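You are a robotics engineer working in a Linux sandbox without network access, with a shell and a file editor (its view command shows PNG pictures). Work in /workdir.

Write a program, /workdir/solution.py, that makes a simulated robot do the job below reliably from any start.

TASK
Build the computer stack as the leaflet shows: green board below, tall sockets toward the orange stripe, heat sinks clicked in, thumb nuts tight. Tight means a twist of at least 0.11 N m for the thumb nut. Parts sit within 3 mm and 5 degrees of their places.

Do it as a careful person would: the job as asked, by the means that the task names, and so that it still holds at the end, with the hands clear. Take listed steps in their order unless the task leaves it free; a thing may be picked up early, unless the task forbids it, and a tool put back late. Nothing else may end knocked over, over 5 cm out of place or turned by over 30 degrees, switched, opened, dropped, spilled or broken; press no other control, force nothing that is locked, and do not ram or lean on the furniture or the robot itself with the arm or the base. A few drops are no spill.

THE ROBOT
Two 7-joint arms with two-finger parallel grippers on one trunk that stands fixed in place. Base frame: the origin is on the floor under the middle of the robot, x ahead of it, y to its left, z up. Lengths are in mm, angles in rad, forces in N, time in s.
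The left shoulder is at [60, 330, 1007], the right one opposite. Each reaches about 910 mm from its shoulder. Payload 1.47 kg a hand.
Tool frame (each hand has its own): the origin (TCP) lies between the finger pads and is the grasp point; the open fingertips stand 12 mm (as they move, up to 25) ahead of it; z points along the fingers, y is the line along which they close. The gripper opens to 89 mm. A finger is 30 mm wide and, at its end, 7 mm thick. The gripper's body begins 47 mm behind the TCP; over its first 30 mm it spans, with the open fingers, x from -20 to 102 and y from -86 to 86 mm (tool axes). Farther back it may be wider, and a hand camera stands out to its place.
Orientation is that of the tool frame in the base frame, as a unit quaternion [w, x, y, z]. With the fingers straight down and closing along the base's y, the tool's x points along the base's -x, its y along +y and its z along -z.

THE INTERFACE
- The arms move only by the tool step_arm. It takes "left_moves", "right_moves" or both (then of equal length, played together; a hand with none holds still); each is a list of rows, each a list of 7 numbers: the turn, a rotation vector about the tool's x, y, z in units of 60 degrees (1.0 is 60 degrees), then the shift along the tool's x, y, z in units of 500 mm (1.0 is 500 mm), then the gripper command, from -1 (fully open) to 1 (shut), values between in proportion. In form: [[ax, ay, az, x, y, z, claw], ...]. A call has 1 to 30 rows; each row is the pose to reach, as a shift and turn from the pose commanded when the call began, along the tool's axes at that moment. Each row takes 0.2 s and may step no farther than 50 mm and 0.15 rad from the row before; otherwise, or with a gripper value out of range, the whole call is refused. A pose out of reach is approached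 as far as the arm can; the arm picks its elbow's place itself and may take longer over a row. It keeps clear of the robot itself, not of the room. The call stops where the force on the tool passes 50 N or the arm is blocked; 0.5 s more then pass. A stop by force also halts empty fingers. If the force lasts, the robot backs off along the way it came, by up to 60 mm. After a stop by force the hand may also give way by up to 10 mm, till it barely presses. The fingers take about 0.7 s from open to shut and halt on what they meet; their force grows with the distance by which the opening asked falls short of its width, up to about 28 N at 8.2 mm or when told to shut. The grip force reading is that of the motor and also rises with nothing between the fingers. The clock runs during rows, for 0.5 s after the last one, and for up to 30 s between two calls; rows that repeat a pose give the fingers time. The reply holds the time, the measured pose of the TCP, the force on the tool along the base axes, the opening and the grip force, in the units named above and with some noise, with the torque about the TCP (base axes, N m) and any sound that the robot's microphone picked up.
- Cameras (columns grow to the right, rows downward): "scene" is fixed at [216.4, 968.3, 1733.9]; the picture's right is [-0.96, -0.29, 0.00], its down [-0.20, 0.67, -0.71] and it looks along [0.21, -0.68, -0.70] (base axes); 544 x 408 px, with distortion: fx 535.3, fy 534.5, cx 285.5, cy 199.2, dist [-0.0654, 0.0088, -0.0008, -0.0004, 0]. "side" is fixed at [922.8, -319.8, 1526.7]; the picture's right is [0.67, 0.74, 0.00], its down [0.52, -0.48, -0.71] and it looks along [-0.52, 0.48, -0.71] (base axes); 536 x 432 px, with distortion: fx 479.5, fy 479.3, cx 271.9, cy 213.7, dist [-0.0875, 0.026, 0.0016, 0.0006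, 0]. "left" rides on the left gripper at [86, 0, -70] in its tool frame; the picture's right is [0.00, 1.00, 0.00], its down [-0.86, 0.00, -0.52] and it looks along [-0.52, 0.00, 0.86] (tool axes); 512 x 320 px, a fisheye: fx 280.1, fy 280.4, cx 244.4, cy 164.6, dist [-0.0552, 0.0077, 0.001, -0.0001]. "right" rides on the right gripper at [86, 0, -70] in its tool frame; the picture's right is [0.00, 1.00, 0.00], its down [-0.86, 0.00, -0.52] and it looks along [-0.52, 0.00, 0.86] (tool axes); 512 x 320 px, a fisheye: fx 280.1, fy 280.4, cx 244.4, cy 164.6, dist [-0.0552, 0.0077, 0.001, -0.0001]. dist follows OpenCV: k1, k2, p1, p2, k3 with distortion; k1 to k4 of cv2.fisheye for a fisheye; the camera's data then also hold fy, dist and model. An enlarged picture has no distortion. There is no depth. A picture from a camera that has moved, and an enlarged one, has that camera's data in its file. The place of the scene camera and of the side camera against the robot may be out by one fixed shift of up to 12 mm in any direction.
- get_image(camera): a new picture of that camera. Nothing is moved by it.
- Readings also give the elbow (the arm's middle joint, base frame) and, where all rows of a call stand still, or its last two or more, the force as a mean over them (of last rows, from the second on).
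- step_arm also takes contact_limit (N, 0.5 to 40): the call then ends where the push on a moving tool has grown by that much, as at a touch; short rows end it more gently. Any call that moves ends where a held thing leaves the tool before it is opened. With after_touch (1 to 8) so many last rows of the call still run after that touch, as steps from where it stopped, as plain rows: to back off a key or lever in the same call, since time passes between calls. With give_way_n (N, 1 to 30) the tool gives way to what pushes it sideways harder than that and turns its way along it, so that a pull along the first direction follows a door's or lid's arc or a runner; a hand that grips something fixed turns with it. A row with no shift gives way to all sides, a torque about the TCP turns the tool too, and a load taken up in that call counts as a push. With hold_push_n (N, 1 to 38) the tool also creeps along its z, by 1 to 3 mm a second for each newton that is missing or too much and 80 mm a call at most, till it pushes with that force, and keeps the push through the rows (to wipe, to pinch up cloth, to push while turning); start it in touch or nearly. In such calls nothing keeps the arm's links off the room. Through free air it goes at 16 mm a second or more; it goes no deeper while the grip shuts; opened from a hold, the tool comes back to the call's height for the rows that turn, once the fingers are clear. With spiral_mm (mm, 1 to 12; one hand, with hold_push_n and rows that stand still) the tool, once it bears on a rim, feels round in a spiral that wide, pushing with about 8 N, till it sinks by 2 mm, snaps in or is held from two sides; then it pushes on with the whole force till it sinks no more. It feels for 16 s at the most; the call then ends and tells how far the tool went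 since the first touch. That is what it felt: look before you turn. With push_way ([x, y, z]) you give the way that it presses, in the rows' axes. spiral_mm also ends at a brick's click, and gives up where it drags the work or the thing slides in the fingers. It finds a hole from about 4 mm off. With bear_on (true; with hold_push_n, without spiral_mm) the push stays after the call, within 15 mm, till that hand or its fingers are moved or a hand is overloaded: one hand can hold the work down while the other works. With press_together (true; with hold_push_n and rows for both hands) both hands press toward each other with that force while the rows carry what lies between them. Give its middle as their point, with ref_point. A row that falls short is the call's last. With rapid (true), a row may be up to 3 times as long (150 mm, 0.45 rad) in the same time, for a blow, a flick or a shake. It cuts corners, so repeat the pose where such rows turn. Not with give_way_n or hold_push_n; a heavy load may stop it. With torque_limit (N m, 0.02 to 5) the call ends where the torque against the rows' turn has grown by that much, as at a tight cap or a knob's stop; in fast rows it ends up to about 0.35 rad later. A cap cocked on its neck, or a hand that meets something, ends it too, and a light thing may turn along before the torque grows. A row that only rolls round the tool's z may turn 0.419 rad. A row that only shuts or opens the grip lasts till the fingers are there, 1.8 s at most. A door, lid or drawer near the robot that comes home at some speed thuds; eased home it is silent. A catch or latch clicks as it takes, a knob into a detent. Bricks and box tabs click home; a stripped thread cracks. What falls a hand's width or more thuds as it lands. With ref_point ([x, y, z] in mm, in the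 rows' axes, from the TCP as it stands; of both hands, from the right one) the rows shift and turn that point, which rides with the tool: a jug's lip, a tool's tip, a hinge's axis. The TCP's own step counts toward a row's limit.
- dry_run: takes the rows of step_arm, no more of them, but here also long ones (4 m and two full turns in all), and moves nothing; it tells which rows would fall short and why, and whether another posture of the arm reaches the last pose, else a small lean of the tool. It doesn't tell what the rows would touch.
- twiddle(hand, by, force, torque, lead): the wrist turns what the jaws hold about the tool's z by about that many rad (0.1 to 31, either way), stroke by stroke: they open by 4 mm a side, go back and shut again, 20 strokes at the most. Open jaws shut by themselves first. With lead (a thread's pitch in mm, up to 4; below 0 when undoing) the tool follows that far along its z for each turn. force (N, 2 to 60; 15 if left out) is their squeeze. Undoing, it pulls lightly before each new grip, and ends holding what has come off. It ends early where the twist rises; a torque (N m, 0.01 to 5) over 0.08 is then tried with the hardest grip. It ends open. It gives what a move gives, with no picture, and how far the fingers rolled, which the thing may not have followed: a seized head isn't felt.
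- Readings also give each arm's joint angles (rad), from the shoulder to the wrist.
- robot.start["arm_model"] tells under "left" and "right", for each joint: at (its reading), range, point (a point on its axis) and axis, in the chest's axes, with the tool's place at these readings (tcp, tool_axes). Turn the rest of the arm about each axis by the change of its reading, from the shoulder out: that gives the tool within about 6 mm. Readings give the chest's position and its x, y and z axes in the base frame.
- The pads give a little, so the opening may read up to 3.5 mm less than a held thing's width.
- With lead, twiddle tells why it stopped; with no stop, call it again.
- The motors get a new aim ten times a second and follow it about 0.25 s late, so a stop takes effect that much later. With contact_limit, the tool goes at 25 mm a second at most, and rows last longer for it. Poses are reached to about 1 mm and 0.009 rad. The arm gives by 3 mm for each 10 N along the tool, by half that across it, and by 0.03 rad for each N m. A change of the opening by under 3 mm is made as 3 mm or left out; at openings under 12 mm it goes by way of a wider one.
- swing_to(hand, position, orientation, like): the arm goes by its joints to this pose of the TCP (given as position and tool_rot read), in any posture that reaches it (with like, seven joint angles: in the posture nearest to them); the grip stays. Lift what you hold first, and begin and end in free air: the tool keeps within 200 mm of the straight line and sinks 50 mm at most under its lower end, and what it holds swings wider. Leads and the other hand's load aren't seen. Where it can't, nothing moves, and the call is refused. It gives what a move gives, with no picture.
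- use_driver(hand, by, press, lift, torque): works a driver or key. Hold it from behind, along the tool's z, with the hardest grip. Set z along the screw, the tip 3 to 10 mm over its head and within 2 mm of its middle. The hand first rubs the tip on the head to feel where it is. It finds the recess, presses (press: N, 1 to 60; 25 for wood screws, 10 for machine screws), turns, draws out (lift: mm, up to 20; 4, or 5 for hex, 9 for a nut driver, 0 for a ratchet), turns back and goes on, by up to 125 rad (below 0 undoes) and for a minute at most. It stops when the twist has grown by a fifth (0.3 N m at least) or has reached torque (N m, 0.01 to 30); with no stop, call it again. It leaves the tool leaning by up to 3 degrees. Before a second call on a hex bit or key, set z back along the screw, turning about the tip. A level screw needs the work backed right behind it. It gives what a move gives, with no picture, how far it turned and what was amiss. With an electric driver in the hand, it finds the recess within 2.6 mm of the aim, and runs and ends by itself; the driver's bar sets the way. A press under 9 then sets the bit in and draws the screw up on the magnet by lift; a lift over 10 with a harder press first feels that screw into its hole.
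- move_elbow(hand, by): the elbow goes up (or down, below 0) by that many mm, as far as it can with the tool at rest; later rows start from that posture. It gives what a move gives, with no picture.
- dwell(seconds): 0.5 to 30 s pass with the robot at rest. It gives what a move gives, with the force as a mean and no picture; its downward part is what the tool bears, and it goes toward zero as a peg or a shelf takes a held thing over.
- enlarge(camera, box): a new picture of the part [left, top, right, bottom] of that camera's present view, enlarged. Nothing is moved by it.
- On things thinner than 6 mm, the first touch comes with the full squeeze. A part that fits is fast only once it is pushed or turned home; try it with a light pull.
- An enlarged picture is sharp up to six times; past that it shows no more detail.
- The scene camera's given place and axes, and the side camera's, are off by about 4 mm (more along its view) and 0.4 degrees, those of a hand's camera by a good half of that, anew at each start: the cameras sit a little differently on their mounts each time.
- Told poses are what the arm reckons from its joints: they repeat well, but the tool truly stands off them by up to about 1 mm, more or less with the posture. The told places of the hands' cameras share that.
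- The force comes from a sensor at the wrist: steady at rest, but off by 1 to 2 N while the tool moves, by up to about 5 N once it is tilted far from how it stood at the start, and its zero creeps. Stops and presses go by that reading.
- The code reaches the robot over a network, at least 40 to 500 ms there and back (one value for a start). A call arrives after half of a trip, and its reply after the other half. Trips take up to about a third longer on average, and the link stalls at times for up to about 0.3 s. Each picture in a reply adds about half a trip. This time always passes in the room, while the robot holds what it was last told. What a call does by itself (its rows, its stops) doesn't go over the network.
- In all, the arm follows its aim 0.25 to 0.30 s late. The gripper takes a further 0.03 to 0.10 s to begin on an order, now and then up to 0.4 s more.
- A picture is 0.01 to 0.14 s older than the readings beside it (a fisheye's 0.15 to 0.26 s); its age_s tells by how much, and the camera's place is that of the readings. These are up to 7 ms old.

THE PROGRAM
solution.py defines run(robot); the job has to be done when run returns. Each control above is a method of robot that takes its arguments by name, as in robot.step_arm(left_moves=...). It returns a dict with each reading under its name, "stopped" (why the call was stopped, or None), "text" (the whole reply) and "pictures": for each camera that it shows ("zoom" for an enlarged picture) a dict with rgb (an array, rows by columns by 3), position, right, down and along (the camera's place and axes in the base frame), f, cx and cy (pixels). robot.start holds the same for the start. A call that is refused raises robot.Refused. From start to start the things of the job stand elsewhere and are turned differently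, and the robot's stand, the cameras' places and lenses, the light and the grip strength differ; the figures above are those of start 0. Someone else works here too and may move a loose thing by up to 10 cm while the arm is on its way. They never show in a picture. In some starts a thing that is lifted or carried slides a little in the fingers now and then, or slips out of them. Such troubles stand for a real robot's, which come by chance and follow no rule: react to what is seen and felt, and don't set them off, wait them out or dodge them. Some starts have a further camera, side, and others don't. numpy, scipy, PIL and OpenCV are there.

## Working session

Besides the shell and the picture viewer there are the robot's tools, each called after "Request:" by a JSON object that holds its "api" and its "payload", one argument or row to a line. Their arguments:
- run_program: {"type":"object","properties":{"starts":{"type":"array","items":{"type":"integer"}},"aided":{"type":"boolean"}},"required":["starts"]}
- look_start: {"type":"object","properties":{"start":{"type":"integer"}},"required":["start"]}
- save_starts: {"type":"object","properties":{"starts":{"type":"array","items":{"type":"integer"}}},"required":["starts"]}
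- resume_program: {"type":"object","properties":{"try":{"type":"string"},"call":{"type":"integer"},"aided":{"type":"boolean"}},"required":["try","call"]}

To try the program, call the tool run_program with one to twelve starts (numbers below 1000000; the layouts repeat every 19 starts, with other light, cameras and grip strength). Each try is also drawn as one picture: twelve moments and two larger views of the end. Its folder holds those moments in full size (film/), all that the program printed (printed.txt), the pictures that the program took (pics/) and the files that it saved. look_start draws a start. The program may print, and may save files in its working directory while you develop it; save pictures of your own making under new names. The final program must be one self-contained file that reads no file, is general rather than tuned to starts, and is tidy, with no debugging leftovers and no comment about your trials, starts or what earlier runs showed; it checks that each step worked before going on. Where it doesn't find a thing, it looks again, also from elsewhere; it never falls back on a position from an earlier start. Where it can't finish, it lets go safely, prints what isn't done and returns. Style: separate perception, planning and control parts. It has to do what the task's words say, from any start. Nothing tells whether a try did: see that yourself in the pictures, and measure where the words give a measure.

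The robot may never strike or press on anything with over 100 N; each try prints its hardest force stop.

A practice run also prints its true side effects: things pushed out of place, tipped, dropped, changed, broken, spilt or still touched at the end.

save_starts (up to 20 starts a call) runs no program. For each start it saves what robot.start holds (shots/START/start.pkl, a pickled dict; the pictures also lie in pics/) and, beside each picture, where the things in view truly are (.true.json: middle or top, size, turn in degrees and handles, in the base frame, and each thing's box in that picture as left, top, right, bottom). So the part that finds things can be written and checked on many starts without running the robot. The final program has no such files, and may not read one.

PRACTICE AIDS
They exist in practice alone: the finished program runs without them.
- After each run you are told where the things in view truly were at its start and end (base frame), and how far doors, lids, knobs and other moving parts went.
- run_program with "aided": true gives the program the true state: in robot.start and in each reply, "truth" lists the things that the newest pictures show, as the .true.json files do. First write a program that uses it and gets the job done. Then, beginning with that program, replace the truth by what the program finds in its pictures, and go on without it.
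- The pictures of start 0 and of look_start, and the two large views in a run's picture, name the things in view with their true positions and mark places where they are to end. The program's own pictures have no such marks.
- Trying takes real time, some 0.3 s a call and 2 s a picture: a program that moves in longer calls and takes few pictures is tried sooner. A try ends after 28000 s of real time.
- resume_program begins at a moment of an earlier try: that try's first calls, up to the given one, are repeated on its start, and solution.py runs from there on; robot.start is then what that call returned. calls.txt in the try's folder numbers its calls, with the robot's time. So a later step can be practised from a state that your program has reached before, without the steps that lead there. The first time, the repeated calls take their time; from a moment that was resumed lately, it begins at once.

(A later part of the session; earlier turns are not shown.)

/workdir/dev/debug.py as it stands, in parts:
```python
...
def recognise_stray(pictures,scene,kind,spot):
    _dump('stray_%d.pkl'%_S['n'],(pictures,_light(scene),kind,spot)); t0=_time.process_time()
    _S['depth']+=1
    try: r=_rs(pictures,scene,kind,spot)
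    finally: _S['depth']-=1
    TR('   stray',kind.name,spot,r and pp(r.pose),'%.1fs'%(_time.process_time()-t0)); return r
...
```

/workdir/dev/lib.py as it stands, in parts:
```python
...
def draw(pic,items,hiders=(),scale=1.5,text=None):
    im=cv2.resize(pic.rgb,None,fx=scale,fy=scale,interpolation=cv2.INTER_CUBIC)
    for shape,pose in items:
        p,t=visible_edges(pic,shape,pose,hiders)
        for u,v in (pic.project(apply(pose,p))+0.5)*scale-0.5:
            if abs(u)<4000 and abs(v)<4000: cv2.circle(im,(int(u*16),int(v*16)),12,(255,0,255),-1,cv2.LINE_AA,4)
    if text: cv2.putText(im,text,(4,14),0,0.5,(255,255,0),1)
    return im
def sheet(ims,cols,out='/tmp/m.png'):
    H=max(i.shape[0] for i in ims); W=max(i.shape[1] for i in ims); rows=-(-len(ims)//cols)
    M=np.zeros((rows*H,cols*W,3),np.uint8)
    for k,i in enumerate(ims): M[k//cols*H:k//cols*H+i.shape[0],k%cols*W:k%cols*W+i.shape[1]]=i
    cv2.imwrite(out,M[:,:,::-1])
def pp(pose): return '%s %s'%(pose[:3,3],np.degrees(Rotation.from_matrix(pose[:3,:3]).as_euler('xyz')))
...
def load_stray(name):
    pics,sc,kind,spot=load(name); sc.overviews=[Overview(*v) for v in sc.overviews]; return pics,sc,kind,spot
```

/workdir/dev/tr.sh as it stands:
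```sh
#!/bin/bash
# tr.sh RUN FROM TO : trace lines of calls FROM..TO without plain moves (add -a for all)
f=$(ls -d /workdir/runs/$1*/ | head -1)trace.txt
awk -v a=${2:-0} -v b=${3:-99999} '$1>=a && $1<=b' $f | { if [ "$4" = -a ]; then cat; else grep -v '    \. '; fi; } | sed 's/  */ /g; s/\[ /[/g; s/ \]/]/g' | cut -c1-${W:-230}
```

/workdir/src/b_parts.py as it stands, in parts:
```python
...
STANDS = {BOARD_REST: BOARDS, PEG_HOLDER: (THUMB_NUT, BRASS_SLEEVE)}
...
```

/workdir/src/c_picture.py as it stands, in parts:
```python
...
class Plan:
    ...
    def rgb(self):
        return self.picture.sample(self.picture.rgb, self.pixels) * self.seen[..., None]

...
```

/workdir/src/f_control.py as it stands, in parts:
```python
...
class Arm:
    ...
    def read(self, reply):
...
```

Request:
{"api": "run_program", "payload": {
  "starts": [53,54,55,56,57,58,59,60,61,62,63,66]
}}

```text
start 53: the program ran to its end; ended at 953 s after 673 calls; force stops 0; side effects: none; picture: runs/023_start53/film.png
truly, at the start (base frame, mm): stack base middle [557.0, 140.0, 772.0], turned 145.0 degrees; green circuit board middle [433.0, 300.0, 765.0], turned -89.0 degrees; purple circuit board middle [533.0, 301.0, 765.0], turned -89.0 degrees; brass sleeve middle [388.0, -7.0, 763.0], turned -87.0 degrees; brass sleeve middle [432.0, -5.0, 763.0], turned -87.0 degrees; brass sleeve middle [476.0, -2.0, 763.0], turned -87.0 degrees; brass sleeve middle [520.0, 0.0, 763.0], turned -87.0 degrees; heat sink middle [611.0, 278.0, 748.0], turned 127.0 degrees; heat sink middle [328.0, 2.0, 748.0], turned 108.0 degrees; thumb nut middle [391.0, -53.0, 760.0], turned 93.0 degrees; thumb nut middle [435.0, -51.0, 760.0], turned 93.0 degrees; thumb nut middle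 [479.0, -48.0, 760.0], turned 93.0 degrees; thumb nut middle [523.0, -45.0, 760.0], turned 93.0 degrees; board rest middle [483.0, 301.0, 748.0], turned -89.0 degrees; peg holder middle [456.0, -26.0, 748.0], turned -87.0 degrees; folded orange t-shirt middle [445.0, 495.0, 771.0], turned -89.0 degrees
truly, at the end (base frame, mm): stack base middle [557.0, 140.0, 772.0], turned 145.0 degrees; green circuit board middle [557.0, 140.0, 770.0], turned 145.0 degrees; purple circuit board middle [533.0, 301.0, 765.0], turned -89.0 degrees; brass sleeve middle [510.0, 143.0, 779.0], turned -60.0 degrees; brass sleeve middle [432.0, -5.0, 763.0], turned -87.0 degrees; brass sleeve middle [454.0, -5.0, 753.0], turned 62.0 degrees; brass sleeve middle [575.0, 98.0, 779.0], turned -105.0 degrees; heat sink middle [611.0, 278.0, 748.0], turned 127.0 degrees; heat sink middle [558.0, 140.0, 773.0], turned 145.0 degrees; thumb nut middle [391.0, -53.0, 760.0], turned 93.0 degrees; thumb nut middle [435.0, -51.0, 760.0], turned 93.0 degrees; thumb nut middle [479.0, -48.0, 760.0], turned 93.0 degrees; thumb nut middle [523.0, -46.0, 760.0], turned 93.0 degrees; folded orange t-shirt middle [445.0, 495.0, 771.0], turned -89.0 degrees; folded orange t-shirt middle [455.0, 499.0, 750.0], turned -91.0 degrees; board rest middle [483.0, 301.0, 748.0], turned -89.0 degrees
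lower heat sink: the heat sink is not where it was
sleeve 3: stopped in row 4 (left hand): the held thing left the tool; the commanded pose is now the measured one
sleeve 3: no sleeve can be taken
sleeve 3: no sleeve can be taken
sleeve 3: no sleeve can be taken
sleeve 3: no sleeve can be taken
sleeve 3: no sleeve can be taken
sleeve 3: no sleeve can be taken
Not done: sleeve 3, sleeve 4, purple board, upper heat sink, thumb nut 1, thumb nut 2, thumb nut 3, thumb nut 4
elbow 1200.1

start 54: the program ran to its end; ended at 1346 s after 551 calls; force stops 0; side effects: none; picture: runs/023_start54/film.png
truly, at the start (base frame, mm): stack base middle [343.0, 111.0, 772.0], turned -90.0 degrees; green circuit board middle [313.0, 234.0, 765.0], turned -88.0 degrees; purple circuit board middle [413.0, 238.0, 765.0], turned -88.0 degrees; brass sleeve middle [372.0, -26.0, 763.0], turned -75.0 degrees; brass sleeve middle [414.0, -14.0, 763.0], turned -75.0 degrees; brass sleeve middle [457.0, -3.0, 763.0], turned -75.0 degrees; brass sleeve middle [500.0, 8.0, 763.0], turned -75.0 degrees; heat sink middle [523.0, 107.0, 748.0], turned -136.0 degrees; heat sink middle [603.0, -1.0, 748.0], turned 69.0 degrees; thumb nut middle [384.0, -70.0, 760.0], turned 105.0 degrees; thumb nut middle [426.0, -59.0, 760.0], turned 105.0 degrees; thumb nut middle [469.0, -48.0, 760.0], turned 105.0 degrees; thumb nut middle [511.0, -37.0, 760.0], turned 105.0 degrees; board rest middle [363.0, 236.0, 748.0], turned -88.0 degrees; peg holder middle [442.0, -31.0, 748.0], turned -75.0 degrees; folded orange t-shirt middle [345.0, 445.0, 771.0], turned -89.0 degrees
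truly, at the end (base frame, mm): stack base middle [341.0, 113.0, 772.0], turned -88.0 degrees; green circuit board middle [341.0, 111.0, 770.0], turned -88.0 degrees; purple circuit board middle [341.0, 112.0, 801.0], turned -88.0 degrees; brass sleeve middle [319.0, 72.0, 779.0], turned -81.0 degrees; brass sleeve middle [315.0, 151.0, 778.0], turned -73.0 degrees; brass sleeve middle [363.0, 152.0, 779.0], turned -73.0 degrees; brass sleeve middle [367.0, 74.0, 779.0], turned -73.0 degrees; heat sink middle [341.0, 112.0, 773.0], turned -178.0 degrees; heat sink middle [341.0, 112.0, 805.0], turned 92.0 degrees; thumb nut middle [363.0, 153.0, 807.0], turned 114.0 degrees; thumb nut middle [318.0, 73.0, 807.0], turned 98.0 degrees; thumb nut middle [315.0, 151.0, 807.0], turned -17.0 degrees; thumb nut middle [366.0, 75.0, 807.0], turned 99.0 degrees; folded orange t-shirt middle [345.0, 445.0, 771.0], turned -89.0 degrees; folded orange t-shirt middle [355.0, 449.0, 750.0], turned -91.0 degrees; board rest middle [363.0, 236.0, 748.0], turned -88.0 degrees
elbow 1174.1

start 55: the program ran to its end; ended at 1483 s after 620 calls; force stops 0; side effects: none; picture: runs/023_start55/film.png
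truly, at the start (base frame, mm): stack base middle [437.0, 42.0, 772.0], turned 74.0 degrees; green circuit board middle [366.0, 205.0, 765.0], turned -92.0 degrees; purple circuit board middle [466.0, 201.0, 765.0], turned -92.0 degrees; brass sleeve middle [421.0, -82.0, 763.0], turned -89.0 degrees; brass sleeve middle [465.0, -81.0, 763.0], turned -89.0 degrees; brass sleeve middle [509.0, -81.0, 763.0], turned -89.0 degrees; brass sleeve middle [553.0, -80.0, 763.0], turned -89.0 degrees; heat sink middle [614.0, -97.0, 748.0], turned -128.0 degrees; heat sink middle [600.0, -18.0, 748.0], turned -118.0 degrees; thumb nut middle [421.0, -128.0, 760.0], turned 91.0 degrees; thumb nut middle [465.0, -127.0, 760.0], turned 91.0 degrees; thumb nut middle [509.0, -127.0, 760.0], turned 91.0 degrees; thumb nut middle [553.0, -126.0, 760.0], turned 91.0 degrees; board rest middle [416.0, 204.0, 748.0], turned -92.0 degrees; folded orange t-shirt middle [445.0, 395.0, 771.0], turned -89.0 degrees; peg holder middle [487.0, -104.0, 748.0], turned -89.0 degrees
truly, at the end (base frame, mm): stack base middle [436.0, 41.0, 772.0], turned 73.0 degrees; green circuit board middle [436.0, 40.0, 770.0], turned 73.0 degrees; purple circuit board middle [436.0, 41.0, 801.0], turned 74.0 degrees; brass sleeve middle [423.0, 85.0, 779.0], turned -70.0 degrees; brass sleeve middle [447.0, -3.0, 779.0], turned -70.0 degrees; brass sleeve middle [470.0, 71.0, 779.0], turned -80.0 degrees; brass sleeve middle [401.0, 10.0, 779.0], turned -114.0 degrees; heat sink middle [436.0, 41.0, 805.0], turned -106.0 degrees; heat sink middle [435.0, 40.0, 773.0], turned 163.0 degrees; thumb nut middle [424.0, 85.0, 807.0], turned 132.0 degrees; thumb nut middle [402.0, 10.0, 807.0], turned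 78.0 degrees; thumb nut middle [448.0, -4.0, 807.0], turned 51.0 degrees; thumb nut middle [470.0, 71.0, 807.0], turned 123.0 degrees; folded orange t-shirt middle [445.0, 395.0, 771.0], turned -89.0 degrees; folded orange t-shirt middle [455.0, 400.0, 750.0], turned -91.0 degrees; orange t-shirt middle [427.0, 686.0, 766.0], its own corners (two of the hem, then the upper outer ends) [[410.0, 694.0, 741.0], [444.0, 636.0, 741.0], [466.0, 599.0, 745.0], [361.0, 759.0, 741.0]], the middle of its top edge [428.0, 571.0, 741.0], 24% lying open
elbow 1168.9

start 56: the program ran to its end; ended at 1558 s after 715 calls; force stops 0; side effects: none; picture: runs/023_start56/film.png
truly, at the start (base frame, mm): stack base middle [575.0, 61.0, 772.0], turned 122.0 degrees; green circuit board middle [341.0, 165.0, 765.0], turned -84.0 degrees; purple circuit board middle [441.0, 176.0, 765.0], turned -84.0 degrees; brass sleeve middle [280.0, -86.0, 763.0], turned -97.0 degrees; brass sleeve middle [324.0, -92.0, 763.0], turned -97.0 degrees; brass sleeve middle [368.0, -97.0, 763.0], turned -97.0 degrees; brass sleeve middle [411.0, -102.0, 763.0], turned -97.0 degrees; heat sink middle [345.0, 32.0, 748.0], turned 113.0 degrees; heat sink middle [461.0, -13.0, 748.0], turned -122.0 degrees; thumb nut middle [275.0, -132.0, 760.0], turned 83.0 degrees; thumb nut middle [319.0, -137.0, 760.0], turned 83.0 degrees; thumb nut middle [362.0, -142.0, 760.0], turned 83.0 degrees; thumb nut middle [406.0, -147.0, 760.0], turned 83.0 degrees; peg holder middle [343.0, -117.0, 748.0], turned -97.0 degrees; board rest middle [391.0, 171.0, 748.0], turned -84.0 degrees; stack leaflet middle [810.0, 63.0, 873.0], turned -83.0 degrees
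truly, at the end (base frame, mm): stack base middle [574.0, 61.0, 772.0], turned 123.0 degrees; green circuit board middle [575.0, 61.0, 770.0], turned 123.0 degrees; purple circuit board middle [574.0, 60.0, 801.0], turned 122.0 degrees; brass sleeve middle [574.0, 15.0, 779.0], turned -63.0 degrees; brass sleeve middle [533.0, 81.0, 779.0], turned -64.0 degrees; brass sleeve middle [615.0, 40.0, 779.0], turned -63.0 degrees; brass sleeve middle [573.0, 106.0, 779.0], turned -64.0 degrees; heat sink middle [575.0, 60.0, 773.0], turned 123.0 degrees; heat sink middle [574.0, 60.0, 805.0], turned -148.0 degrees; thumb nut middle [573.0, 106.0, 807.0], turned 141.0 degrees; thumb nut middle [575.0, 15.0, 807.0], turned 30.0 degrees; thumb nut middle [533.0, 80.0, 807.0], turned 69.0 degrees; thumb nut middle [615.0, 41.0, 807.0], turned 40.0 degrees; folded orange t-shirt middle [395.0, 395.0, 771.0], turned -89.0 degrees; folded orange t-shirt middle [405.0, 400.0, 750.0], turned -91.0 degrees; orange t-shirt middle [377.0, 686.0, 766.0], its own corners (two of the hem, then the upper outer ends) [[360.0, 694.0, 741.0], [394.0, 636.0, 741.0], [416.0, 599.0, 745.0], [311.0, 759.0, 741.0]], the middle of its top edge [378.0, 571.0, 741.0], 24% lying open
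thumb nut 1: the thumb nut is not where it was
thumb nut 1: the thumb nut is not where it was
thumb nut 2: the thumb nut is not where it was
thumb nut 2: the thumb nut is not where it was
elbow 1184.9

start 57: the program ran to its end; ended at 1320 s after 539 calls; force stops 0; side effects: none; picture: runs/023_start57/film.png
truly, at the start (base frame, mm): stack base middle [432.0, 106.0, 772.0], turned 138.0 degrees; green circuit board middle [387.0, 251.0, 765.0], turned -92.0 degrees; purple circuit board middle [487.0, 248.0, 765.0], turned -92.0 degrees; brass sleeve middle [304.0, -46.0, 763.0], turned -80.0 degrees; brass sleeve middle [347.0, -38.0, 763.0], turned -80.0 degrees; brass sleeve middle [390.0, -31.0, 763.0], turned -80.0 degrees; brass sleeve middle [434.0, -23.0, 763.0], turned -80.0 degrees; heat sink middle [512.0, -11.0, 748.0], turned 131.0 degrees; heat sink middle [638.0, 115.0, 748.0], turned -76.0 degrees; thumb nut middle [311.0, -91.0, 760.0], turned 100.0 degrees; thumb nut middle [355.0, -84.0, 760.0], turned 100.0 degrees; thumb nut middle [398.0, -76.0, 760.0], turned 100.0 degrees; thumb nut middle [442.0, -69.0, 760.0], turned 100.0 degrees; board rest middle [437.0, 250.0, 748.0], turned -92.0 degrees; peg holder middle [373.0, -57.0, 748.0], turned -80.0 degrees; folded orange t-shirt middle [395.0, 445.0, 771.0], turned -89.0 degrees
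truly, at the end (base frame, mm): stack base middle [433.0, 107.0, 772.0], turned 139.0 degrees; green circuit board middle [434.0, 108.0, 770.0], turned 139.0 degrees; purple circuit board middle [433.0, 107.0, 801.0], turned 139.0 degrees; brass sleeve middle [389.0, 115.0, 779.0], turned -61.0 degrees; brass sleeve middle [447.0, 64.0, 779.0], turned -64.0 degrees; brass sleeve middle [479.0, 100.0, 779.0], turned -63.0 degrees; brass sleeve middle [421.0, 151.0, 779.0], turned -62.0 degrees; heat sink middle [435.0, 107.0, 773.0], turned 139.0 degrees; heat sink middle [434.0, 107.0, 805.0], turned -41.0 degrees; thumb nut middle [420.0, 151.0, 807.0], turned 105.0 degrees; thumb nut middle [447.0, 63.0, 807.0], turned 67.0 degrees; thumb nut middle [388.0, 115.0, 807.0], turned 141.0 degrees; thumb nut middle [479.0, 99.0, 807.0], turned 95.0 degrees; folded orange t-shirt middle [395.0, 445.0, 771.0], turned -89.0 degrees; folded orange t-shirt middle [405.0, 450.0, 750.0], turned -91.0 degrees; board rest middle [437.0, 250.0, 748.0], turned -92.0 degrees
elbow 1190.0

start 58: the program ran to its end; ended at 1393 s after 553 calls; force stops 0; side effects: none; picture: runs/023_start58/film.png
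truly, at the start (base frame, mm): stack base middle [538.0, 2.0, 772.0], turned -122.0 degrees; green circuit board middle [388.0, 172.0, 765.0], turned -89.0 degrees; purple circuit board middle [488.0, 174.0, 765.0], turned -89.0 degrees; brass sleeve middle [442.0, -144.0, 763.0], turned -93.0 degrees; brass sleeve middle [486.0, -147.0, 763.0], turned -93.0 degrees; brass sleeve middle [530.0, -149.0, 763.0], turned -93.0 degrees; brass sleeve middle [574.0, -152.0, 763.0], turned -93.0 degrees; heat sink middle [403.0, 19.0, 748.0], turned 163.0 degrees; heat sink middle [632.0, -146.0, 748.0], turned -18.0 degrees; thumb nut middle [439.0, -190.0, 760.0], turned 87.0 degrees; thumb nut middle [483.0, -193.0, 760.0], turned 87.0 degrees; thumb nut middle [527.0, -195.0, 760.0], turned 87.0 degrees; thumb nut middle [571.0, -198.0, 760.0], turned 87.0 degrees; peg holder middle [507.0, -171.0, 748.0], turned -93.0 degrees; board rest middle [438.0, 174.0, 748.0], turned -89.0 degrees; folded orange t-shirt middle [445.0, 345.0, 771.0], turned -89.0 degrees
truly, at the end (base frame, mm): stack base middle [539.0, 1.0, 772.0], turned -121.0 degrees; green circuit board middle [539.0, 0.0, 770.0], turned -121.0 degrees; purple circuit board middle [540.0, 1.0, 801.0], turned -121.0 degrees; brass sleeve middle [539.0, -45.0, 779.0], turned -64.0 degrees; brass sleeve middle [580.0, 21.0, 779.0], turned -58.0 degrees; brass sleeve middle [539.0, 46.0, 779.0], turned -64.0 degrees; brass sleeve middle [499.0, -20.0, 779.0], turned -91.0 degrees; heat sink middle [540.0, 0.0, 773.0], turned 149.0 degrees; heat sink middle [540.0, 1.0, 805.0], turned -121.0 degrees; thumb nut middle [539.0, -45.0, 807.0], turned 101.0 degrees; thumb nut middle [498.0, -20.0, 807.0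], turned 102.0 degrees; thumb nut middle [539.0, 47.0, 807.0], turned 79.0 degrees; thumb nut middle [580.0, 22.0, 807.0], turned 86.0 degrees; folded orange t-shirt middle [445.0, 345.0, 771.0], turned -89.0 degrees; folded orange t-shirt middle [455.0, 350.0, 750.0], turned -91.0 degrees; orange t-shirt middle [427.0, 636.0, 766.0], its own corners (two of the hem, then the upper outer ends) [[410.0, 644.0, 741.0], [444.0, 586.0, 741.0], [466.0, 549.0, 745.0], [361.0, 709.0, 741.0]], the middle of its top edge [428.0, 521.0, 741.0], 24% lying open
elbow 1145.9

start 59: the program ran to its end; ended at 1533 s after 617 calls; force stops 0; side effects: none; picture: runs/023_start59/film.png
truly, at the start (base frame, mm): stack base middle [456.0, 59.0, 772.0], turned -21.0 degrees; green circuit board middle [329.0, 207.0, 765.0], turned -88.0 degrees; purple circuit board middle [429.0, 210.0, 765.0], turned -88.0 degrees; brass sleeve middle [284.0, -91.0, 763.0], turned -91.0 degrees; brass sleeve middle [328.0, -92.0, 763.0], turned -91.0 degrees; brass sleeve middle [372.0, -93.0, 763.0], turned -91.0 degrees; brass sleeve middle [416.0, -94.0, 763.0], turned -91.0 degrees; heat sink middle [526.0, -97.0, 748.0], turned -88.0 degrees; heat sink middle [525.0, -147.0, 748.0], turned -136.0 degrees; thumb nut middle [283.0, -137.0, 760.0], turned 89.0 degrees; thumb nut middle [327.0, -138.0, 760.0], turned 89.0 degrees; thumb nut middle [371.0, -139.0, 760.0], turned 89.0 degrees; thumb nut middle [415.0, -140.0, 760.0], turned 89.0 degrees; peg holder middle [350.0, -116.0, 748.0], turned -91.0 degrees; board rest middle [379.0, 209.0, 748.0], turned -88.0 degrees; stack leaflet middle [739.0, 132.0, 873.0], turned -97.0 degrees
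truly, at the end (base frame, mm): stack base middle [458.0, 59.0, 772.0], turned -21.0 degrees; green circuit board middle [459.0, 58.0, 770.0], turned -21.0 degrees; purple circuit board middle [459.0, 59.0, 801.0], turned -21.0 degrees; brass sleeve middle [503.0, 67.0, 779.0], turned -36.0 degrees; brass sleeve middle [431.0, 94.0, 779.0], turned -43.0 degrees; brass sleeve middle [486.0, 22.0, 779.0], turned -72.0 degrees; brass sleeve middle [413.0, 50.0, 778.0], turned -75.0 degrees; heat sink middle [459.0, 58.0, 773.0], turned -21.0 degrees; heat sink middle [458.0, 59.0, 805.0], turned -21.0 degrees; thumb nut middle [486.0, 22.0, 807.0], turned 88.0 degrees; thumb nut middle [413.0, 50.0, 807.0], turned -23.0 degrees; thumb nut middle [503.0, 67.0, 807.0], turned 111.0 degrees; thumb nut middle [430.0, 95.0, 807.0], turned 44.0 degrees; folded orange t-shirt middle [345.0, 395.0, 771.0], turned -89.0 degrees; folded orange t-shirt middle [355.0, 399.0, 750.0], turned -91.0 degrees; orange t-shirt middle [327.0, 686.0, 766.0], its own corners (two of the hem, then the upper outer ends) [[310.0, 694.0, 741.0], [344.0, 636.0, 741.0], [366.0, 599.0, 745.0], [261.0, 759.0, 741.0]], the middle of its top edge [328.0, 571.0, 741.0], 24% lying open
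upper heat sink: stopped in row 4 (left hand): the held thing left the tool; the commanded pose is now the measured one
elbow 1136.1

start 60: the program ran to its end; ended at 1449 s after 597 calls; force stops 0; side effects: none; picture: runs/023_start60/film.png
truly, at the start (base frame, mm): stack base middle [435.0, 144.0, 772.0], turned -87.0 degrees; green circuit board middle [351.0, 273.0, 765.0], turned -83.0 degrees; purple circuit board middle [450.0, 285.0, 765.0], turned -83.0 degrees; brass sleeve middle [445.0, -1.0, 763.0], turned -84.0 degrees; brass sleeve middle [489.0, 4.0, 763.0], turned -84.0 degrees; brass sleeve middle [533.0, 9.0, 763.0], turned -84.0 degrees; brass sleeve middle [577.0, 14.0, 763.0], turned -84.0 degrees; heat sink middle [337.0, 63.0, 748.0], turned 131.0 degrees; heat sink middle [547.0, 90.0, 748.0], turned 127.0 degrees; thumb nut middle [450.0, -46.0, 760.0], turned 96.0 degrees; thumb nut middle [494.0, -41.0, 760.0], turned 96.0 degrees; thumb nut middle [538.0, -36.0, 760.0], turned 96.0 degrees; thumb nut middle [582.0, -32.0, 760.0], turned 96.0 degrees; board rest middle [400.0, 279.0, 748.0], turned -83.0 degrees; peg holder middle [513.0, -16.0, 748.0], turned -84.0 degrees; folded orange t-shirt middle [445.0, 495.0, 771.0], turned -89.0 degrees
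truly, at the end (base frame, mm): stack base middle [436.0, 145.0, 772.0], turned -87.0 degrees; green circuit board middle [436.0, 144.0, 770.0], turned -87.0 degrees; purple circuit board middle [437.0, 144.0, 801.0], turned -87.0 degrees; brass sleeve middle [414.0, 105.0, 779.0], turned -81.0 degrees; brass sleeve middle [411.0, 182.0, 778.0], turned -97.0 degrees; brass sleeve middle [459.0, 185.0, 779.0], turned -82.0 degrees; brass sleeve middle [462.0, 107.0, 779.0], turned -81.0 degrees; heat sink middle [437.0, 145.0, 805.0], turned 93.0 degrees; heat sink middle [436.0, 144.0, 773.0], turned 93.0 degrees; thumb nut middle [414.0, 105.0, 807.0], turned 88.0 degrees; thumb nut middle [458.0, 185.0, 807.0], turned 69.0 degrees; thumb nut middle [411.0, 183.0, 807.0], turned 2.0 degrees; thumb nut middle [462.0, 107.0, 807.0], turned 88.0 degrees; folded orange t-shirt middle [445.0, 495.0, 771.0], turned -89.0 degrees; folded orange t-shirt middle [455.0, 499.0, 750.0], turned -91.0 degrees; board rest middle [400.0, 279.0, 748.0], turned -83.0 degrees
lower heat sink: the heat sink is not where it was
upper heat sink: the upper heat sink is not on its seat
elbow 1182.9

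start 61: the program ran to its end; ended at 1523 s after 655 calls; force stops 0; side effects: none; picture: runs/023_start61/film.png
truly, at the start (base frame, mm): stack base middle [601.0, -10.0, 772.0], turned 128.0 degrees; green circuit board middle [646.0, 163.0, 765.0], turned -141.0 degrees; purple circuit board middle [709.0, 85.0, 765.0], turned -141.0 degrees; brass sleeve middle [387.0, 2.0, 763.0], turned -135.0 degrees; brass sleeve middle [418.0, -29.0, 763.0], turned -135.0 degrees; brass sleeve middle [449.0, -60.0, 763.0], turned -135.0 degrees; brass sleeve middle [481.0, -91.0, 763.0], turned -135.0 degrees; heat sink middle [756.0, 28.0, 748.0], turned 51.0 degrees; heat sink middle [653.0, -108.0, 748.0], turned 164.0 degrees; thumb nut middle [355.0, -30.0, 760.0], turned 45.0 degrees; thumb nut middle [386.0, -62.0, 760.0], turned 45.0 degrees; thumb nut middle [417.0, -93.0, 760.0], turned 45.0 degrees; thumb nut middle [448.0, -124.0, 760.0], turned 45.0 degrees; peg holder middle [418.0, -61.0, 748.0], turned -135.0 degrees; board rest middle [678.0, 124.0, 748.0], turned -141.0 degrees; folded orange t-shirt middle [771.0, 283.0, 771.0], turned -134.0 degrees
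truly, at the end (base frame, mm): stack base middle [603.0, -9.0, 772.0], turned 129.0 degrees; green circuit board middle [604.0, -8.0, 770.0], turned 129.0 degrees; purple circuit board middle [603.0, -9.0, 801.0], turned 129.0 degrees; brass sleeve middle [609.0, -55.0, 778.0], turned -163.0 degrees; brass sleeve middle [598.0, 37.0, 779.0], turned -122.0 degrees; brass sleeve middle [646.0, -24.0, 779.0], turned -116.0 degrees; brass sleeve middle [560.0, 7.0, 779.0], turned -117.0 degrees; heat sink middle [604.0, -9.0, 805.0], turned 39.0 degrees; heat sink middle [604.0, -9.0, 773.0], turned 129.0 degrees; thumb nut middle [646.0, -24.0, 807.0], turned 50.0 degrees; thumb nut middle [597.0, 37.0, 807.0], turned 86.0 degrees; thumb nut middle [609.0, -54.0, 807.0], turned -16.0 degrees; thumb nut middle [560.0, 7.0, 807.0], turned 70.0 degrees
green board: the part is no longer where it was in the fingers
elbow 1076.2

start 62: the program ran to its end; ended at 1464 s after 551 calls; force stops 0; side effects: none; picture: runs/023_start62/film.png
truly, at the start (base frame, mm): stack base middle [427.0, 32.0, 772.0], turned 26.0 degrees; green circuit board middle [346.0, 215.0, 765.0], turned -107.0 degrees; purple circuit board middle [441.0, 186.0, 765.0], turned -107.0 degrees; brass sleeve middle [348.0, -99.0, 763.0], turned -80.0 degrees; brass sleeve middle [392.0, -91.0, 763.0], turned -80.0 degrees; brass sleeve middle [435.0, -83.0, 763.0], turned -80.0 degrees; brass sleeve middle [478.0, -76.0, 763.0], turned -80.0 degrees; heat sink middle [293.0, 32.0, 748.0], turned 20.0 degrees; heat sink middle [544.0, 77.0, 748.0], turned 142.0 degrees; thumb nut middle [356.0, -144.0, 760.0], turned 100.0 degrees; thumb nut middle [400.0, -136.0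, 760.0], turned 100.0 degrees; thumb nut middle [443.0, -129.0, 760.0], turned 100.0 degrees; thumb nut middle [486.0, -121.0, 760.0], turned 100.0 degrees; peg holder middle [417.0, -110.0, 748.0], turned -80.0 degrees; board rest middle [394.0, 201.0, 748.0], turned -107.0 degrees; stack leaflet middle [730.0, 93.0, 873.0], turned -77.0 degrees
truly, at the end (base frame, mm): stack base middle [426.0, 31.0, 772.0], turned 25.0 degrees; green circuit board middle [427.0, 31.0, 770.0], turned 25.0 degrees; purple circuit board middle [426.0, 30.0, 801.0], turned 25.0 degrees; brass sleeve middle [451.0, 69.0, 778.0], turned -57.0 degrees; brass sleeve middle [471.0, 25.0, 779.0], turned -55.0 degrees; brass sleeve middle [401.0, -7.0, 779.0], turned -82.0 degrees; brass sleeve middle [381.0, 36.0, 779.0], turned -84.0 degrees; heat sink middle [427.0, 30.0, 773.0], turned 25.0 degrees; heat sink middle [425.0, 30.0, 805.0], turned -155.0 degrees; thumb nut middle [400.0, -7.0, 807.0], turned 130.0 degrees; thumb nut middle [380.0, 36.0, 807.0], turned 101.0 degrees; thumb nut middle [471.0, 26.0, 807.0], turned 115.0 degrees; thumb nut middle [451.0, 69.0, 807.0], turned -140.0 degrees; folded orange t-shirt middle [345.0, 395.0, 771.0], turned -89.0 degrees; folded orange t-shirt middle [355.0, 399.0, 750.0], turned -91.0 degrees; orange t-shirt middle [327.0, 686.0, 766.0], its own corners (two of the hem, then the upper outer ends) [[310.0, 694.0, 741.0], [344.0, 636.0, 741.0], [366.0, 599.0, 745.0], [261.0, 759.0, 741.0]], the middle of its top edge [328.0, 571.0, 741.0], 24% lying open
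elbow 1179.9

start 63: the program ran to its end; ended at 1416 s after 567 calls; force stops 0; side effects: none; picture: runs/023_start63/film.png
truly, at the start (base frame, mm): stack base middle [327.0, 29.0, 772.0], turned -158.0 degrees; green circuit board middle [350.0, 220.0, 765.0], turned -90.0 degrees; purple circuit board middle [450.0, 221.0, 765.0], turned -90.0 degrees; brass sleeve middle [467.0, 41.0, 763.0], turned -111.0 degrees; brass sleeve middle [508.0, 26.0, 763.0], turned -111.0 degrees; brass sleeve middle [549.0, 10.0, 763.0], turned -111.0 degrees; brass sleeve middle [590.0, -6.0, 763.0], turned -111.0 degrees; heat sink middle [473.0, -128.0, 748.0], turned 68.0 degrees; heat sink middle [541.0, 215.0, 748.0], turned 65.0 degrees; thumb nut middle [450.0, -1.0, 760.0], turned 69.0 degrees; thumb nut middle [492.0, -17.0, 760.0], turned 69.0 degrees; thumb nut middle [533.0, -33.0, 760.0], turned 69.0 degrees; thumb nut middle [574.0, -49.0, 760.0], turned 69.0 degrees; board rest middle [400.0, 221.0, 748.0], turned -90.0 degrees; folded orange t-shirt middle [395.0, 395.0, 771.0], turned -89.0 degrees; folded orange t-shirt middle [405.0, 400.0, 750.0], turned -91.0 degrees
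truly, at the end (base frame, mm): stack base middle [328.0, 31.0, 772.0], turned -158.0 degrees; green circuit board middle [328.0, 31.0, 770.0], turned -158.0 degrees; purple circuit board middle [328.0, 31.0, 801.0], turned -158.0 degrees; brass sleeve middle [355.0, 67.0, 779.0], turned -120.0 degrees; brass sleeve middle [373.0, 23.0, 779.0], turned -113.0 degrees; brass sleeve middle [300.0, -6.0, 779.0], turned -148.0 degrees; brass sleeve middle [282.0, 40.0, 779.0], turned -120.0 degrees; heat sink middle [329.0, 31.0, 773.0], turned 22.0 degrees; heat sink middle [328.0, 31.0, 805.0], turned 22.0 degrees; thumb nut middle [355.0, 68.0, 807.0], turned 79.0 degrees; thumb nut middle [373.0, 23.0, 807.0], turned 75.0 degrees; thumb nut middle [300.0, -5.0, 807.0], turned 81.0 degrees; thumb nut middle [283.0, 39.0, 807.0], turned 46.0 degrees; folded orange t-shirt middle [395.0, 395.0, 771.0], turned -89.0 degrees; folded orange t-shirt middle [405.0, 400.0, 750.0], turned -91.0 degrees; orange t-shirt middle [377.0, 686.0, 766.0], its own corners (two of the hem, then the upper outer ends) [[360.0, 694.0, 741.0], [394.0, 636.0, 741.0], [416.0, 599.0, 745.0], [311.0, 759.0, 741.0]], the middle of its top edge [378.0, 571.0, 741.0], 24% lying open
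lower heat sink: stopped in row 4 (left hand): the held thing left the tool; the commanded pose is now the measured one
elbow 1161.9

start 66: the program ran to its end; ended at 1983 s after 833 calls; force stops 0; side effects: none; picture: runs/023_start66/film.png
truly, at the start (base frame, mm): stack base middle [597.0, 108.0, 772.0], turned 142.0 degrees; green circuit board middle [752.0, 148.0, 765.0], turned -122.0 degrees; purple circuit board middle [837.0, 94.0, 765.0], turned -122.0 degrees; brass sleeve middle [496.0, 23.0, 763.0], turned -126.0 degrees; brass sleeve middle [531.0, -3.0, 763.0], turned -126.0 degrees; brass sleeve middle [567.0, -29.0, 763.0], turned -126.0 degrees; brass sleeve middle [602.0, -55.0, 763.0], turned -126.0 degrees; heat sink middle [734.0, 37.0, 748.0], turned -102.0 degrees; heat sink middle [755.0, -20.0, 748.0], turned -111.0 degrees; thumb nut middle [468.0, -15.0, 760.0], turned 54.0 degrees; thumb nut middle [504.0, -41.0, 760.0], turned 54.0 degrees; thumb nut middle [540.0, -67.0, 760.0], turned 54.0 degrees; thumb nut middle [575.0, -92.0, 760.0], turned 54.0 degrees; peg holder middle [535.0, -35.0, 748.0], turned -126.0 degrees; board rest middle [795.0, 121.0, 748.0], turned -122.0 degrees
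truly, at the end (base frame, mm): stack base middle [597.0, 108.0, 772.0], turned 142.0 degrees; green circuit board middle [597.0, 108.0, 770.0], turned 142.0 degrees; purple circuit board middle [597.0, 108.0, 801.0], turned 142.0 degrees; brass sleeve middle [613.0, 65.0, 779.0], turned -135.0 degrees; brass sleeve middle [643.0, 103.0, 779.0], turned -108.0 degrees; brass sleeve middle [552.0, 114.0, 779.0], turned -104.0 degrees; brass sleeve middle [581.0, 151.0, 779.0], turned -105.0 degrees; heat sink middle [598.0, 107.0, 805.0], turned -128.0 degrees; heat sink middle [597.0, 108.0, 773.0], turned -128.0 degrees; thumb nut middle [552.0, 113.0, 807.0], turned 40.0 degrees; thumb nut middle [643.0, 103.0, 807.0], turned 10.0 degrees; thumb nut middle [581.0, 151.0, 807.0], turned 65.0 degrees; thumb nut middle [613.0, 65.0, 807.0], turned 44.0 degrees
lower heat sink: the heat sink is not where it was
purple board: the fingers did not close on the purple board
purple board: the fingers did not close on the purple board
purple board: the fingers did not close on the purple board
purple board: the fingers did not close on the purple board
purple board: the fingers did not close on the purple board
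purple board: the fingers did not close on the purple board
elbow 1044.7
```

```bash
cd /workdir; grep -nE "!! (take|bring)|stray|< relay" runs/023_start53/trace.txt | sed 's/  */ /g' | cut -c1-170 | head -24; ls runs/023_start53/*.pkl | tr '\n' ' '
```

```text
129: 107 174.3 !! take the heat sink is not where it was
130: 107 174.3 !! bring the heat sink is not where it was
344: 244 367.0 !! bring stopped in row 4 (left hand): the held thing left the tool; the commanded pose is now the measured one
413: 301 432.8 > find_stray sleeve 
424: 315 455.7 stray sleeve [475.6 -0.8 754.82] [466.83 -11.28 752.7 ][-88.48 -81.38 61.23] 2.4s
425: 315 455.7 < find_stray [466.83 -11.28 752.7 ][-88.48 -81.38 61.23]
428: 315 455.7 < relay None
429: 315 455.7 !! bring no sleeve can be taken
499: 370 525.9 > find_stray sleeve 
508: 382 546.6 stray sleeve [450.9 -6.8 754.82] [440.14 2.64 753.22][ 91.37 -63.76 61.57] 2.5s
509: 382 546.6 < find_stray [440.14 2.64 753.22][ 91.37 -63.76 61.57]
512: 382 546.6 < relay None
513: 382 546.6 !! bring no sleeve can be taken
584: 437 616.1 > find_stray sleeve 
593: 449 636.6 stray sleeve [426.3 -12.3 754.82] [466.86 -11.01 752.97][ 89.79 -32.14 -117.16] 2.4s
594: 449 636.6 < find_stray [466.86 -11.01 752.97][ 89.79 -32.14 -117.16]
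597: 449 636.6 < relay None
598: 449 636.6 !! bring no sleeve can be taken
665: 501 702.4 > find_stray sleeve 
677: 516 726.4 stray sleeve [402.7 -16.3 754.82] [466.99 -11.25 752.88][ 90.17 -37.08 -117.58] 2.2s
678: 516 726.4 < find_stray [466.99 -11.25 752.88][ 90.17 -37.08 -117.58]
681: 516 726.4 < relay None
682: 516 726.4 !! bring no sleeve can be taken
756: 576 800.9 > find_stray sleeve 
runs/023_start53/state_107.pkl runs/023_start53/state_175.pkl runs/023_start53/state_204.pkl runs/023_start53/state_230.pkl runs/023_start53/state_244.pkl runs/023_start53/state_315.pkl runs/023_start53/state_382.pkl runs/023_start53/state_449.pkl runs/023_start53/state_516.pkl runs/023_start53/state_588.pkl runs/023_start53/state_68.pkl runs/023_start53/state_99.pkl runs/023_start53/stray_315.pkl runs/023_start53/stray_382.pkl runs/023_start53/stray_449.pkl runs/023_start53/stray_516.pkl runs/023_start53/stray_588.pkl runs/023_start53/stray_656.pkl runs/023_start53/stray_666.pkl 
```

```bash
cd /workdir && for n in $(grep "!! take" runs/023_start56/trace.txt | awk '{print $1}' | head -2); do W=170 dev/tr.sh 023_start56 $((n-6)) $n | tail -6; done; grep "< survey" runs/023_start56/trace.txt | sed 's/  */ /g' | cut -c1-420 | head -3
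```

```text
 352 497.9 l step 5 {'contact_limit': 8} [403.7 -160.4 827.6] F [-0.3 -0.2 -0.1] Tz 0.02 w 28.8 q7 0.2 e1211 
 354 498.9 match NUT 0.45 [413.88 -158.6 740.27][0.27 -0.53 -0.] d [9.52 0.74 -0.15] 0.1s
 354 498.9 !! take the thumb nut is not where it was
 354 498.9 !! bring the thumb nut is not where it was
 354 498.9 > take_stock thumb nut 1
 354 498.9 > free_hand
 385 543.1 l step 5 {'contact_limit': 8} [404.5 -159.4 827.8] F [-0.4 -0.4 -0.1] Tz 0.0 w 28.8 q7 0.7 e1214 
 386 543.1 match NUT 0.40 [396.22 -162.82 740.35][-0.92 -0.26 0.] d [-8.32 -3.51 -0.07] 0.1s
 386 543.1 !! take the thumb nut is not where it was
 386 543.1 !! bring the thumb nut is not where it was
 386 543.1 > take_stock thumb nut 1
 386 543.1 > free_hand
 72 105.7 < survey green [341. 164. 757.]; purple [440. 175. 757.]; board [391. 170. 740.]; peg ho [ 345. -119. 740.]; thumb [ 318. -140. 748.]; thumb [ 404. -159. 740.]; thumb [ 362. -145. 748.]; sleeve [ 411. -104. 748.]; sleeve [323. -94. 748.]; sleeve [367. -99. 748.]; heat s [461. -14. 740.]; heat s [345. 30. 740.]; thumb [ 276. -133. 748.]; sleeve [281. -87. 748.]
 382 535.1 < survey board [391. 170. 740.]; peg ho [ 345. -119. 740.]; thumb [ 318. -140. 748.]; thumb [ 405. -159. 740.]; thumb [ 362. -145. 748.]; thumb [ 276. -133. 748.]
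 415 580.2 < survey board [391. 170. 740.]; peg ho [ 345. -119. 740.]; thumb [ 405. -159. 740.]; thumb [ 362. -145. 748.]; thumb [ 319. -140. 748.]; thumb [ 276. -133. 748.]
```

```bash
cd /workdir && for n in $(grep "!! take" runs/023_start66/trace.txt | awk '{print $1}' | sed -n '2p;3p;7p'); do W=190 dev/tr.sh 023_start66 $((n-12)) $n -a| grep -E "< fitting|match|step" | tail -7 ; done; grep "< fitting" runs/023_start66/trace.txt | grep -v "(0, 0, 18)" | sed 's/  */ /g' | cut -c1-170
```

```text
 298 508.7 . l step 2 [792.2 81.4 839.3] F [-0.2 -0.5 -0.5] Tz 0.02 w 23.9 q7 -0.2 e1119 
 299 508.7 match BOARD 0.92 [836.98 95.42 756.86][-0.12 -0.05 -122.08] d [-0.59 1.2 -0.27] 0.1s
 300 510.6 . l step 2 [792.7 82.4 838.7] F [-0.1 -0.6 -0.3] Tz 0.02 w 23.9 q7 -0.2 e1116 
 301 513.3 l step 5 {'contact_limit': 5} [804.5 75.2 795.7] F [-0.3 -0.6 -0.2] Tz 0.03 w 23.9 q7 -0.2 e1075 
 302 515.1 . l step 4 [804.3 73.9 796.3] F [-0.2 -0.3 -0.2] Tz 0.01 w 23.9 q7 -0.2 e1075 
 303 516.7 . l step 4 [804.8 74.1 796.8] F [-0.3 -0.4 -0.4] Tz 0.02 w 23.9 q7 -0.2 e1074 
 304 518.1 l step 3 [805. 74.3 797.1] F [-0.1 -0.4 -0.1] Tz 0.01 w 0.0 q7 -0.2 e1074 stopped in row 3 (left hand): the held thing left the tool 
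 338 576.0 l step 4 {'contact_limit': 8} [786.9 69.3 839.2] F [0. -0.4 -0.2] Tz 0.01 w 23.7 q7 -0.0 e1124 
 339 576.0 match BOARD 0.90 [828.65 89.62 756.85][-0.18 -0. -113.09] d [-0.71 0.69 -0.27] 0.1s
 340 578.0 . l step 2 [787. 70. 838.8] F [0. -0.4 -0.4] Tz 0.01 w 23.7 q7 -0.0 e1123 
 341 580.7 l step 5 {'contact_limit': 5} [799.8 63.8 796.4] F [-0.1 -0.5 -0.3] Tz 0.01 w 23.7 q7 -0.0 e1079 
 342 582.4 . l step 4 [799.8 64. 796.5] F [-0.2 -0.3 -0.2] Tz 0.01 w 23.7 q7 -0.0 e1080 
 343 584.1 . l step 4 [800.5 63.1 796.6] F [0. -0.5 0.] Tz 0.0 w 23.7 q7 -0.0 e1081 
 344 585.4 l step 3 [800.2 63.2 796.2] F [0. -0.7 0.8] Tz 0.02 w 0.0 q7 -0.0 e1081 stopped in row 3 (left hand): the held thing left the tool 
 482 818.5 . l step 9 [780. 23.8 873.6] F [0.5 -0.7 -0.5] Tz 0.03 w 23.7 q7 0.9 e1120 
 483 819.8 . l step 2 [781.6 23.6 874.7] F [0.3 -0.4 -0.5] Tz 0.0 w 23.7 q7 0.9 e1118 
 484 822.2 l step 4 {'contact_limit': 8} [780.5 23.2 836.2] F [0.5 -0.4 -0.6] Tz 0.01 w 23.7 q7 1.0 e1107 
 485 822.2 match BOARD 0.90 [809.56 68.93 756.76][0.6 0.78 -74.17] d [-1.38 0.48 -0.36] 0.2s
 486 824.2 . l step 2 [779.5 23.4 836.5] F [0.4 -0.7 -0.5] Tz 0.03 w 23.7 q7 1.0 e1105 
 487 827.2 l step 5 {'contact_limit': 5} [800.5 30.2 796.] F [0.5 -0.6 -0.7] Tz 0.02 w 23.7 q7 0.9 e1058 
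 488 829.1 . l step 3 [800.5 29.9 796.2] F [0.3 -0.7 -0.6] Tz 0.03 w 0.0 q7 0.9 e1057 
 64 130.8 < fitting L cost 5.5 tip (0, 0, -3) at [750.53 144.26 777.71][179.92 -11.37 58.01] -> [594.25 110.06 782.7 ][180. -11.46 -37.47]
 91 176.6 < fitting L cost 5.2 tip (0, 0, 8) at [730.21 36.56 775.02][179.98 -11.48 -11.45] -> [594.03 110.87 800.32][180. -11.46 -37.48]
 135 239.0 < fitting L cost 7.5 tip (0, 0, 8) at [742.63 -12.53 784.19][-180. -20.02 -20.95] -> [590.91 112.73 801.49][180. -20.05 -37.51]
 292 496.3 < fitting L cost 13.6 tip (35, -7.5, 11) at [805.48 73.1 796.46][179.87 -20.17 -31.95] -> [579.83 141.42 833.02][ 180. -20.05 -127.52]
 334 567.0 < fitting L cost 16.4 tip (35, -7.5, 11) at [800.94 63.06 796.45][179.86 -20.2 -22.94] -> [579.89 141.35 833.02][ 180. -20.05 -127.52]
 370 627.7 < fitting L cost 13.7 tip (35, -7.5, 11) at [799.71 50.39 796.45][179.88 -20.18 -9.03] -> [579.69 141.39 833.02][ 180. -20.05 -127.52]
 407 690.3 < fitting L cost 17.1 tip (35, -7.5, 11) at [797.96 51.05 796.97][179.86 -28.78 -7.43] -> [581.87 144.25 833.54][-180. -28.65 -127.51]
 444 752.3 < fitting L cost 17.9 tip (35, -7.5, 11) at [797.98 40.49 796.76][-179.82 -28.89 2.22] -> [581.77 144.22 833.54][ 180. -28.65 -127.53]
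 480 812.9 < fitting L cost 19.4 tip (35, -7.5, 11) at [801.54 29.4 796.76][-179.85 -28.95 15.48] -> [581.56 143.9 833.54][-180. -28.65 -127.52]
 516 874.6 < fitting None
 556 947.2 < fitting L cost 6.6 tip (0, 0, 1.8) at [682.51 -0.9 763.05][-179.9 -0.08 -149.81] -> [597.66 107.43 816.65][180. 0. -37.5]
 585 998.9 < fitting L cost 8.2 tip (0, 0, 8) at [779.57 39.47 776.19][179.97 -20.06 -14.9 ] -> [591.39 112.74 833.09][180. -20.05 -37.53]
```

```bash
cd /workdir && grep "< relay" runs/023_start66/trace.txt | sed 's/  */ /g' | cut -c1-170; W=170 dev/tr.sh 023_start66 520 532 | head; cat > /tmp/v.py <<'EOF'
exec(open('/workdir/dev/lib.py').read())
import sys
pics,sc,kind,spot=load_stray(sys.argv[1])
r=recognise_stray(pics,sc,kind,spot)
print(r and pp(r.pose),[(t.kind.name,pp(t.pose)) for t in sc.things if t.kind in STANDS],pics[0].rgb.shape)
sheet([draw(p,[(kind.shape,r.pose)] if r else [],scale=1.0) for p in pics],2)
EOF
python3 /tmp/v.py runs/023_start53/stray_382.pkl
```

```text
 516 874.6 < relay L cost 12.4 tip (0, 0, 1.8) at [804.09 71.29 784.67][-179.68 -28.55 -65.66] -> 
 520 884.5 l step 5 {'contact_limit': 8} [795.2 90.6 824.] F [0.3 -0.5 -0.4] Tz -0.02 w 69.6 q7 -1.0 e1094 
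 521 884.5 match BOARD 0.92 [808.29 63.42 757.03][0.8 0.61 -65.24] d [-0.1 1.25 -0.1] 0.2s
 521 884.5 fit_pose BOARD 0.92 [808.25 63.4 757.12][0.13 0.12 -65.26] d [0.03 0.11 -0.] 0.1s
 523 889.3 l step 5 {'contact_limit': 5} [803.8 72. 784.7] F [0.1 -0.6 -0.9] Tz 0.0 w 69.6 q7 -1.0 e1045 
 527 894.4 fit_pose BOARD 0.94 [807.84 63.01 757.12][0.16 0.22 -65.] d [-0.42 -0.38 -0.] 0.1s
 528 897.2 > put_down
 528 897.2 > redirect 
 528 897.2 < redirect L cost 16.8 tip (0, 0, 0) at [803.7 72.2 800.3][-179.67 -28.38 -65.34] -> [673.18 -4.06 767.86][-179.77 -28.55 29.83]
[440.14   2.64 753.22] [ 91.37 -63.76  61.57] [('board rest', '[483.17 302.88 739.82] [ 0.01 -0.01 90.56]'), ('peg holder', '[455.27 -23.5  739.82] [-0.   -0.01 93.37]')] (512, 512, 3)
```

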